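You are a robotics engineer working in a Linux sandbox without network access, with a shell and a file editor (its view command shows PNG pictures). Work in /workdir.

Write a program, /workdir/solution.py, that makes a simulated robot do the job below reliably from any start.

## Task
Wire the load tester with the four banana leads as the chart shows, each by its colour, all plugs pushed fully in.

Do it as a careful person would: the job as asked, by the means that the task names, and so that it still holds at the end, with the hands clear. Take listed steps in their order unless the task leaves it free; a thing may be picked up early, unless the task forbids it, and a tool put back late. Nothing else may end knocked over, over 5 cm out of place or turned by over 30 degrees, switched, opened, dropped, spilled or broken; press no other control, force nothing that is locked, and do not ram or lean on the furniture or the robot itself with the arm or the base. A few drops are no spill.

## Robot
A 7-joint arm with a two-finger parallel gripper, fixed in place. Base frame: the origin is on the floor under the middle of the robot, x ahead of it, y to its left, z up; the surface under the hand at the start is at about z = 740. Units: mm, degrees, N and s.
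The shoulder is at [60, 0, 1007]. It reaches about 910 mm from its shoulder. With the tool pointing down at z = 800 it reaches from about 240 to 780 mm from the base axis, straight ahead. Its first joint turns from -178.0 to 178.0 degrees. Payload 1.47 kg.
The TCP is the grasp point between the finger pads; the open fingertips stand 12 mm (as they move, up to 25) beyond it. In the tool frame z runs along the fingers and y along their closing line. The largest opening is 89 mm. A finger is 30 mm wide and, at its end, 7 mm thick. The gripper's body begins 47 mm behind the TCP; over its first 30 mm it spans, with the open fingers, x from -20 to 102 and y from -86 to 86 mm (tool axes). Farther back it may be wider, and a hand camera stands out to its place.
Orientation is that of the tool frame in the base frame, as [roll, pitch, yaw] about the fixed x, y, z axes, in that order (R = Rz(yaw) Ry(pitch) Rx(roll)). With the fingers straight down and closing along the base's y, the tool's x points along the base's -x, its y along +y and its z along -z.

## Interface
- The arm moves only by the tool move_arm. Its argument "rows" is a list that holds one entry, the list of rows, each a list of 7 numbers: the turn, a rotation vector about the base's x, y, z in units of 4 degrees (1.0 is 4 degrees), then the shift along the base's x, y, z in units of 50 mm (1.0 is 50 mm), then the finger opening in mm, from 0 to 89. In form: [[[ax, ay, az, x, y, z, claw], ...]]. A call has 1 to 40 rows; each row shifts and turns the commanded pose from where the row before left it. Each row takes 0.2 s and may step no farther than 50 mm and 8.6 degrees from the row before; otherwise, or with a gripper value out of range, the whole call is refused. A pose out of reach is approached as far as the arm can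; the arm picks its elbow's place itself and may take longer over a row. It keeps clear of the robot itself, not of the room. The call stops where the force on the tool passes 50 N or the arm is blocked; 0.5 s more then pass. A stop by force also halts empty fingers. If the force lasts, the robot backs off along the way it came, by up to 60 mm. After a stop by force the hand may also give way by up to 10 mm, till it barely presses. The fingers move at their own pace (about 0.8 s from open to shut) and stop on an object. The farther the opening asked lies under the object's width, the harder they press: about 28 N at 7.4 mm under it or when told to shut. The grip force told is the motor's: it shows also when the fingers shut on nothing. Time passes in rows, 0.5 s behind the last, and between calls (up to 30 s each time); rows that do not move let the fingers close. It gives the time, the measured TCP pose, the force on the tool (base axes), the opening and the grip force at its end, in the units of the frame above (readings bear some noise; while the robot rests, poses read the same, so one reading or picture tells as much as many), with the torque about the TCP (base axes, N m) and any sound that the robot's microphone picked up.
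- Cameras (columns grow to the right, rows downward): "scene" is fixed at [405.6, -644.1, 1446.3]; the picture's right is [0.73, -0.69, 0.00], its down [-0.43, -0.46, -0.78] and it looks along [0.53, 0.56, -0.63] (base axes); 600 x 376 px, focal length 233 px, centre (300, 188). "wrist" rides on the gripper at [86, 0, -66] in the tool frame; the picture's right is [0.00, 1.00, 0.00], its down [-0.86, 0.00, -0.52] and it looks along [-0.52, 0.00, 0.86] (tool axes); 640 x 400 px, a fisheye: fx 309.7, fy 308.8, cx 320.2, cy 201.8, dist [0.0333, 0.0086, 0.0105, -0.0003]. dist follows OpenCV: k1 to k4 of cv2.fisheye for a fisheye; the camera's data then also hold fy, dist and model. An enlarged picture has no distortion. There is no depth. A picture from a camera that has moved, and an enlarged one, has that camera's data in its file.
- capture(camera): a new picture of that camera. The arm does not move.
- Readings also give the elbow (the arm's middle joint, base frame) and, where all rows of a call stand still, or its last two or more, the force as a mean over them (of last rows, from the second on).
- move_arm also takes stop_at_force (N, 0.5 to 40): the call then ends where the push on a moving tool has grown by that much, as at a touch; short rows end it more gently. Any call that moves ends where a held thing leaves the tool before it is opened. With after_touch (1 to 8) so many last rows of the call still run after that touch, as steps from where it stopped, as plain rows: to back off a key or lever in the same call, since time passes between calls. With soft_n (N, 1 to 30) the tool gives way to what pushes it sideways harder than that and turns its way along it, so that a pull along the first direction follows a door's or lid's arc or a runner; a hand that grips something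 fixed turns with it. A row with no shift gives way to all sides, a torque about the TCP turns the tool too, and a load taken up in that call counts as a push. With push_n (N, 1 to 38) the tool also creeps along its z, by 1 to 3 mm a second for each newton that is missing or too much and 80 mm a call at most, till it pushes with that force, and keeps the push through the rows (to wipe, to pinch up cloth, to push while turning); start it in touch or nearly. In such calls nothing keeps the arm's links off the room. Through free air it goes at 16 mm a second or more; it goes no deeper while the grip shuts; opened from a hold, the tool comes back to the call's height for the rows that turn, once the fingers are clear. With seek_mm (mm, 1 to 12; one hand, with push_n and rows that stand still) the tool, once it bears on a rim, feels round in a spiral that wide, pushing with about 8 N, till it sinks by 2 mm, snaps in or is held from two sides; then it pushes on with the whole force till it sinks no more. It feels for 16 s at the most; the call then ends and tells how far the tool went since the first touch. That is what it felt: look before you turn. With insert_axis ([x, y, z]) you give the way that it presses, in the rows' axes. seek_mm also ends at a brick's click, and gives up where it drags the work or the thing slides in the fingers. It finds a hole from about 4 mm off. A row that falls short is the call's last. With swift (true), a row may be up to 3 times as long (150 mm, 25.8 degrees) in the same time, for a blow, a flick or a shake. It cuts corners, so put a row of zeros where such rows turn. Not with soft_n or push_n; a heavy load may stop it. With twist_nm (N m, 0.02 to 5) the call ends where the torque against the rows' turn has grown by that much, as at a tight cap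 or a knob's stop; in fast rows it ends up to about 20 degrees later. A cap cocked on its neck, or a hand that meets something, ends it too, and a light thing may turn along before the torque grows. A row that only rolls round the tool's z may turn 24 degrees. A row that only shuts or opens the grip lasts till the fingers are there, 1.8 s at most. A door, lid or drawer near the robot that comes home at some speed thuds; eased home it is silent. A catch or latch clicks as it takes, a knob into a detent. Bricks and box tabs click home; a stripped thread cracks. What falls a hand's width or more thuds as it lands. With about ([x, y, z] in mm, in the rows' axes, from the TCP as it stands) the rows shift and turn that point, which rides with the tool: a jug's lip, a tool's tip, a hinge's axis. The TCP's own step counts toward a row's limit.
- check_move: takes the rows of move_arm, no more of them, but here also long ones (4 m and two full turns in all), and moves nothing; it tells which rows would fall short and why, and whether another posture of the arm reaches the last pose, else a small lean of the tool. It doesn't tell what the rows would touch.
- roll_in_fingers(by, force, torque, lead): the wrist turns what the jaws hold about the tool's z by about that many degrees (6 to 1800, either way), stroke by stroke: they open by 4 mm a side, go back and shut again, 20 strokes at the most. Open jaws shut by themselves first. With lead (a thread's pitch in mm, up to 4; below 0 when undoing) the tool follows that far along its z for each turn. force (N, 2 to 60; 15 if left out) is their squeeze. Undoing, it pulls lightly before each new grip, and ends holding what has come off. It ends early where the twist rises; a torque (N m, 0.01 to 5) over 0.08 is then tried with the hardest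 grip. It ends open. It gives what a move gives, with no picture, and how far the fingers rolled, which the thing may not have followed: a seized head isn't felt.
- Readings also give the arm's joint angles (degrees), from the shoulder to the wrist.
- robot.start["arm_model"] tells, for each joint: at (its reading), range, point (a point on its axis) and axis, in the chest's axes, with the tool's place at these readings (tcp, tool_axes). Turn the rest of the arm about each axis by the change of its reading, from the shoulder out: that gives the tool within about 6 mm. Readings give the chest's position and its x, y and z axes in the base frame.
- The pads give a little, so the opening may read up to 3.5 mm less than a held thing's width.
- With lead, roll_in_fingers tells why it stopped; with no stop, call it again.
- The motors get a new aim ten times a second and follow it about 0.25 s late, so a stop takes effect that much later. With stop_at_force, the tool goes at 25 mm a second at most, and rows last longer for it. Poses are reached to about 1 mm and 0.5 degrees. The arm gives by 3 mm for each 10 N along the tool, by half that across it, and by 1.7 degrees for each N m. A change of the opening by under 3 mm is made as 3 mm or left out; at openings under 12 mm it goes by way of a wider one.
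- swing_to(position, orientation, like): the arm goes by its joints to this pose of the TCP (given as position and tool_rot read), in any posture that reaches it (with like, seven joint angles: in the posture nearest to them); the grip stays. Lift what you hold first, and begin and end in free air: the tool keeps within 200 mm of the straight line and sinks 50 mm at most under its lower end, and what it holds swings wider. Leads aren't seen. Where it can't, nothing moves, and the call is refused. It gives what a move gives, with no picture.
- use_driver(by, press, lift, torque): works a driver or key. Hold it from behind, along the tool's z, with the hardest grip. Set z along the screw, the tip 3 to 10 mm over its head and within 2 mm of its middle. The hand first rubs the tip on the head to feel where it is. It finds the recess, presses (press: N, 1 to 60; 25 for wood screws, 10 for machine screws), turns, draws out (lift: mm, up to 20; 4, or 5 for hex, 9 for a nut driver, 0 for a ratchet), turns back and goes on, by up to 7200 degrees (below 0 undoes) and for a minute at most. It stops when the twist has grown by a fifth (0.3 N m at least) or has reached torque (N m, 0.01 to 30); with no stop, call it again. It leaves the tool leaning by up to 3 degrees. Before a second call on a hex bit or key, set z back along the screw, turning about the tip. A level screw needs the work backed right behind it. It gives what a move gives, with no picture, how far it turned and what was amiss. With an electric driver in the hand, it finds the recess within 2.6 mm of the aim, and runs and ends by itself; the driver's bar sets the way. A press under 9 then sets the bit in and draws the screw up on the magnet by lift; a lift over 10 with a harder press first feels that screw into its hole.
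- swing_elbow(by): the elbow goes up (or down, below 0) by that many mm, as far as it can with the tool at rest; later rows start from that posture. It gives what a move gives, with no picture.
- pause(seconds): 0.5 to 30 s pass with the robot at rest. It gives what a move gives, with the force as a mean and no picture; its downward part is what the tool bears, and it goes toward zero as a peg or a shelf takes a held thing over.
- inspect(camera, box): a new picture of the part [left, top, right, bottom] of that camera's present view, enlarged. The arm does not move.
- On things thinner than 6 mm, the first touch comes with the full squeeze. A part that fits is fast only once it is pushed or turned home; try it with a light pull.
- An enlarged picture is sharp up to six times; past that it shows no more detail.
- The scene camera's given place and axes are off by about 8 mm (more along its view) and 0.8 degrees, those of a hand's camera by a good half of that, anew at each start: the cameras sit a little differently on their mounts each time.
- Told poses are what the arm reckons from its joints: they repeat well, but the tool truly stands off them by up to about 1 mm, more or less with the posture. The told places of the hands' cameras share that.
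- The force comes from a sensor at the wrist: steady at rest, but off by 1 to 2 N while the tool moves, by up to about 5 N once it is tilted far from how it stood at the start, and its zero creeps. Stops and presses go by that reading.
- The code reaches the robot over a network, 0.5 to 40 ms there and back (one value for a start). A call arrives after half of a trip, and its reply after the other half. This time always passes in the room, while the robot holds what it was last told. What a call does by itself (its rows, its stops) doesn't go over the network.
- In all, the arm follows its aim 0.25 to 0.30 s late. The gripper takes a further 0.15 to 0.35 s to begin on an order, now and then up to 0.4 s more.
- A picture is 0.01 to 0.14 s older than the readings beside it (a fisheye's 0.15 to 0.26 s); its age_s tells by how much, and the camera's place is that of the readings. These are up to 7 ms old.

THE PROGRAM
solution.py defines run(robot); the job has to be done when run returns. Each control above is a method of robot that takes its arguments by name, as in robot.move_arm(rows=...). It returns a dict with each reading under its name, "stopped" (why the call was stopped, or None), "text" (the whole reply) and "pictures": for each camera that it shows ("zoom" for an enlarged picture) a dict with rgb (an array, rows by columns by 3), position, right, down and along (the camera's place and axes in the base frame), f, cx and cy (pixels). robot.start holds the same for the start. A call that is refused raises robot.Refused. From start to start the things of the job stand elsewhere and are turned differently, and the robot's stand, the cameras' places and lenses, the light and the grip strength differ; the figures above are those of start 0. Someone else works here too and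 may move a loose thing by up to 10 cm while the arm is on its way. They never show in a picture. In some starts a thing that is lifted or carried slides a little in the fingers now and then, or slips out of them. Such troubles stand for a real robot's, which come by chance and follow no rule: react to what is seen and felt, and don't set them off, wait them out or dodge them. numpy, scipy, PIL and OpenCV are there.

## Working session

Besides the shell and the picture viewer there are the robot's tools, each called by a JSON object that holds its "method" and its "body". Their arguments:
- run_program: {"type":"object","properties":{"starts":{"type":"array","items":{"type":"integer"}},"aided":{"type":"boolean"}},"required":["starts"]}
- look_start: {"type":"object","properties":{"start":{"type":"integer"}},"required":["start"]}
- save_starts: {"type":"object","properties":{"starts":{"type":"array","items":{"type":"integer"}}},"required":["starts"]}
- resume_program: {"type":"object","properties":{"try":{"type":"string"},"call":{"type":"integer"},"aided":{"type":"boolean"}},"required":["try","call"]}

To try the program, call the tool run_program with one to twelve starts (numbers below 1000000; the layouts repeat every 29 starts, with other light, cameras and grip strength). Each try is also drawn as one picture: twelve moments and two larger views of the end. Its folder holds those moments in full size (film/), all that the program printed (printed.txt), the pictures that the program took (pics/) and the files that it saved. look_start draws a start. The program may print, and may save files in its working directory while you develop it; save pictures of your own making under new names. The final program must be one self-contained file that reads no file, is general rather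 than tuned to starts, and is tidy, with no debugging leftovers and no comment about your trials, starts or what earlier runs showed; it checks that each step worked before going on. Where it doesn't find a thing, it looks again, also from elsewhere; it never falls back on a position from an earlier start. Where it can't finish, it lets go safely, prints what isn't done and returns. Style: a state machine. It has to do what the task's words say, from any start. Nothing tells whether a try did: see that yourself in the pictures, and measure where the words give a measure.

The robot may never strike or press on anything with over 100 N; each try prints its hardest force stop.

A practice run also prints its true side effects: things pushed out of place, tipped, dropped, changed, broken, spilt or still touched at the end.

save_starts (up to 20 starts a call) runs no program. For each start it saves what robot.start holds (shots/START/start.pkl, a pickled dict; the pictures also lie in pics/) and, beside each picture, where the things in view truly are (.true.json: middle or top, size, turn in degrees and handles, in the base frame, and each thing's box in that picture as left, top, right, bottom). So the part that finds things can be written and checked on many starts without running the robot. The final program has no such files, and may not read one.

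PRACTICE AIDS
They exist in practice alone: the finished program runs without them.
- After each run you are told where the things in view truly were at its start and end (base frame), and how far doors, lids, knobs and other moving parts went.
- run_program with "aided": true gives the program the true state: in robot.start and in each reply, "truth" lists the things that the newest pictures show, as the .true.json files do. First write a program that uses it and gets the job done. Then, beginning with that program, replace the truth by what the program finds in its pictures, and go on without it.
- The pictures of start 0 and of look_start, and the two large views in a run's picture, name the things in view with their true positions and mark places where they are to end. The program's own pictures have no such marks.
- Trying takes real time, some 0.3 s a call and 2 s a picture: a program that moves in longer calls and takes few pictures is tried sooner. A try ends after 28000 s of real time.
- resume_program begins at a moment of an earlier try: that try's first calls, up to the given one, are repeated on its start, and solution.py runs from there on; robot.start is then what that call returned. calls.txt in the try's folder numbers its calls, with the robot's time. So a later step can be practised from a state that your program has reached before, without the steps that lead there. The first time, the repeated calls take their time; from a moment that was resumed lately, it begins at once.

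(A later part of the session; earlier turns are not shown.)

```bash
cd /workdir && md5sum solution.py solution_030_final.py && python3 -m py_compile solution.py && wc -l solution.py && grep -nE "open\(|imwrite|imread|pickle|np\.save|np\.load|truth|\.save\(" solution.py; grep -nE "^(import|from) " solution.py; grep -n "print(" solution.py
```

```text
b6651b4f31fba9a0cc3841a3f3fbc5e9  solution.py
b6651b4f31fba9a0cc3841a3f3fbc5e9  solution_030_final.py
1408 solution.py
6:import itertools
7:from collections import Counter
8:from dataclasses import dataclass
10:import cv2
11:import numpy as np
12:from scipy import ndimage
13:from scipy.optimize import least_squares, minimize
14:from scipy.spatial.transform import Rotation
800:            print("A move was refused:", refusal)
1082:            print("Could not lift the hand:", refusal)
1086:            print("Not done: the " + ("chart could not be read." if self.tester else "tester was not found."))
1091:                print(f"Not done: the {colour} plug for socket {socket + 1} from the left {state}.")
1093:            print("All eight plugs are fully in.")
```

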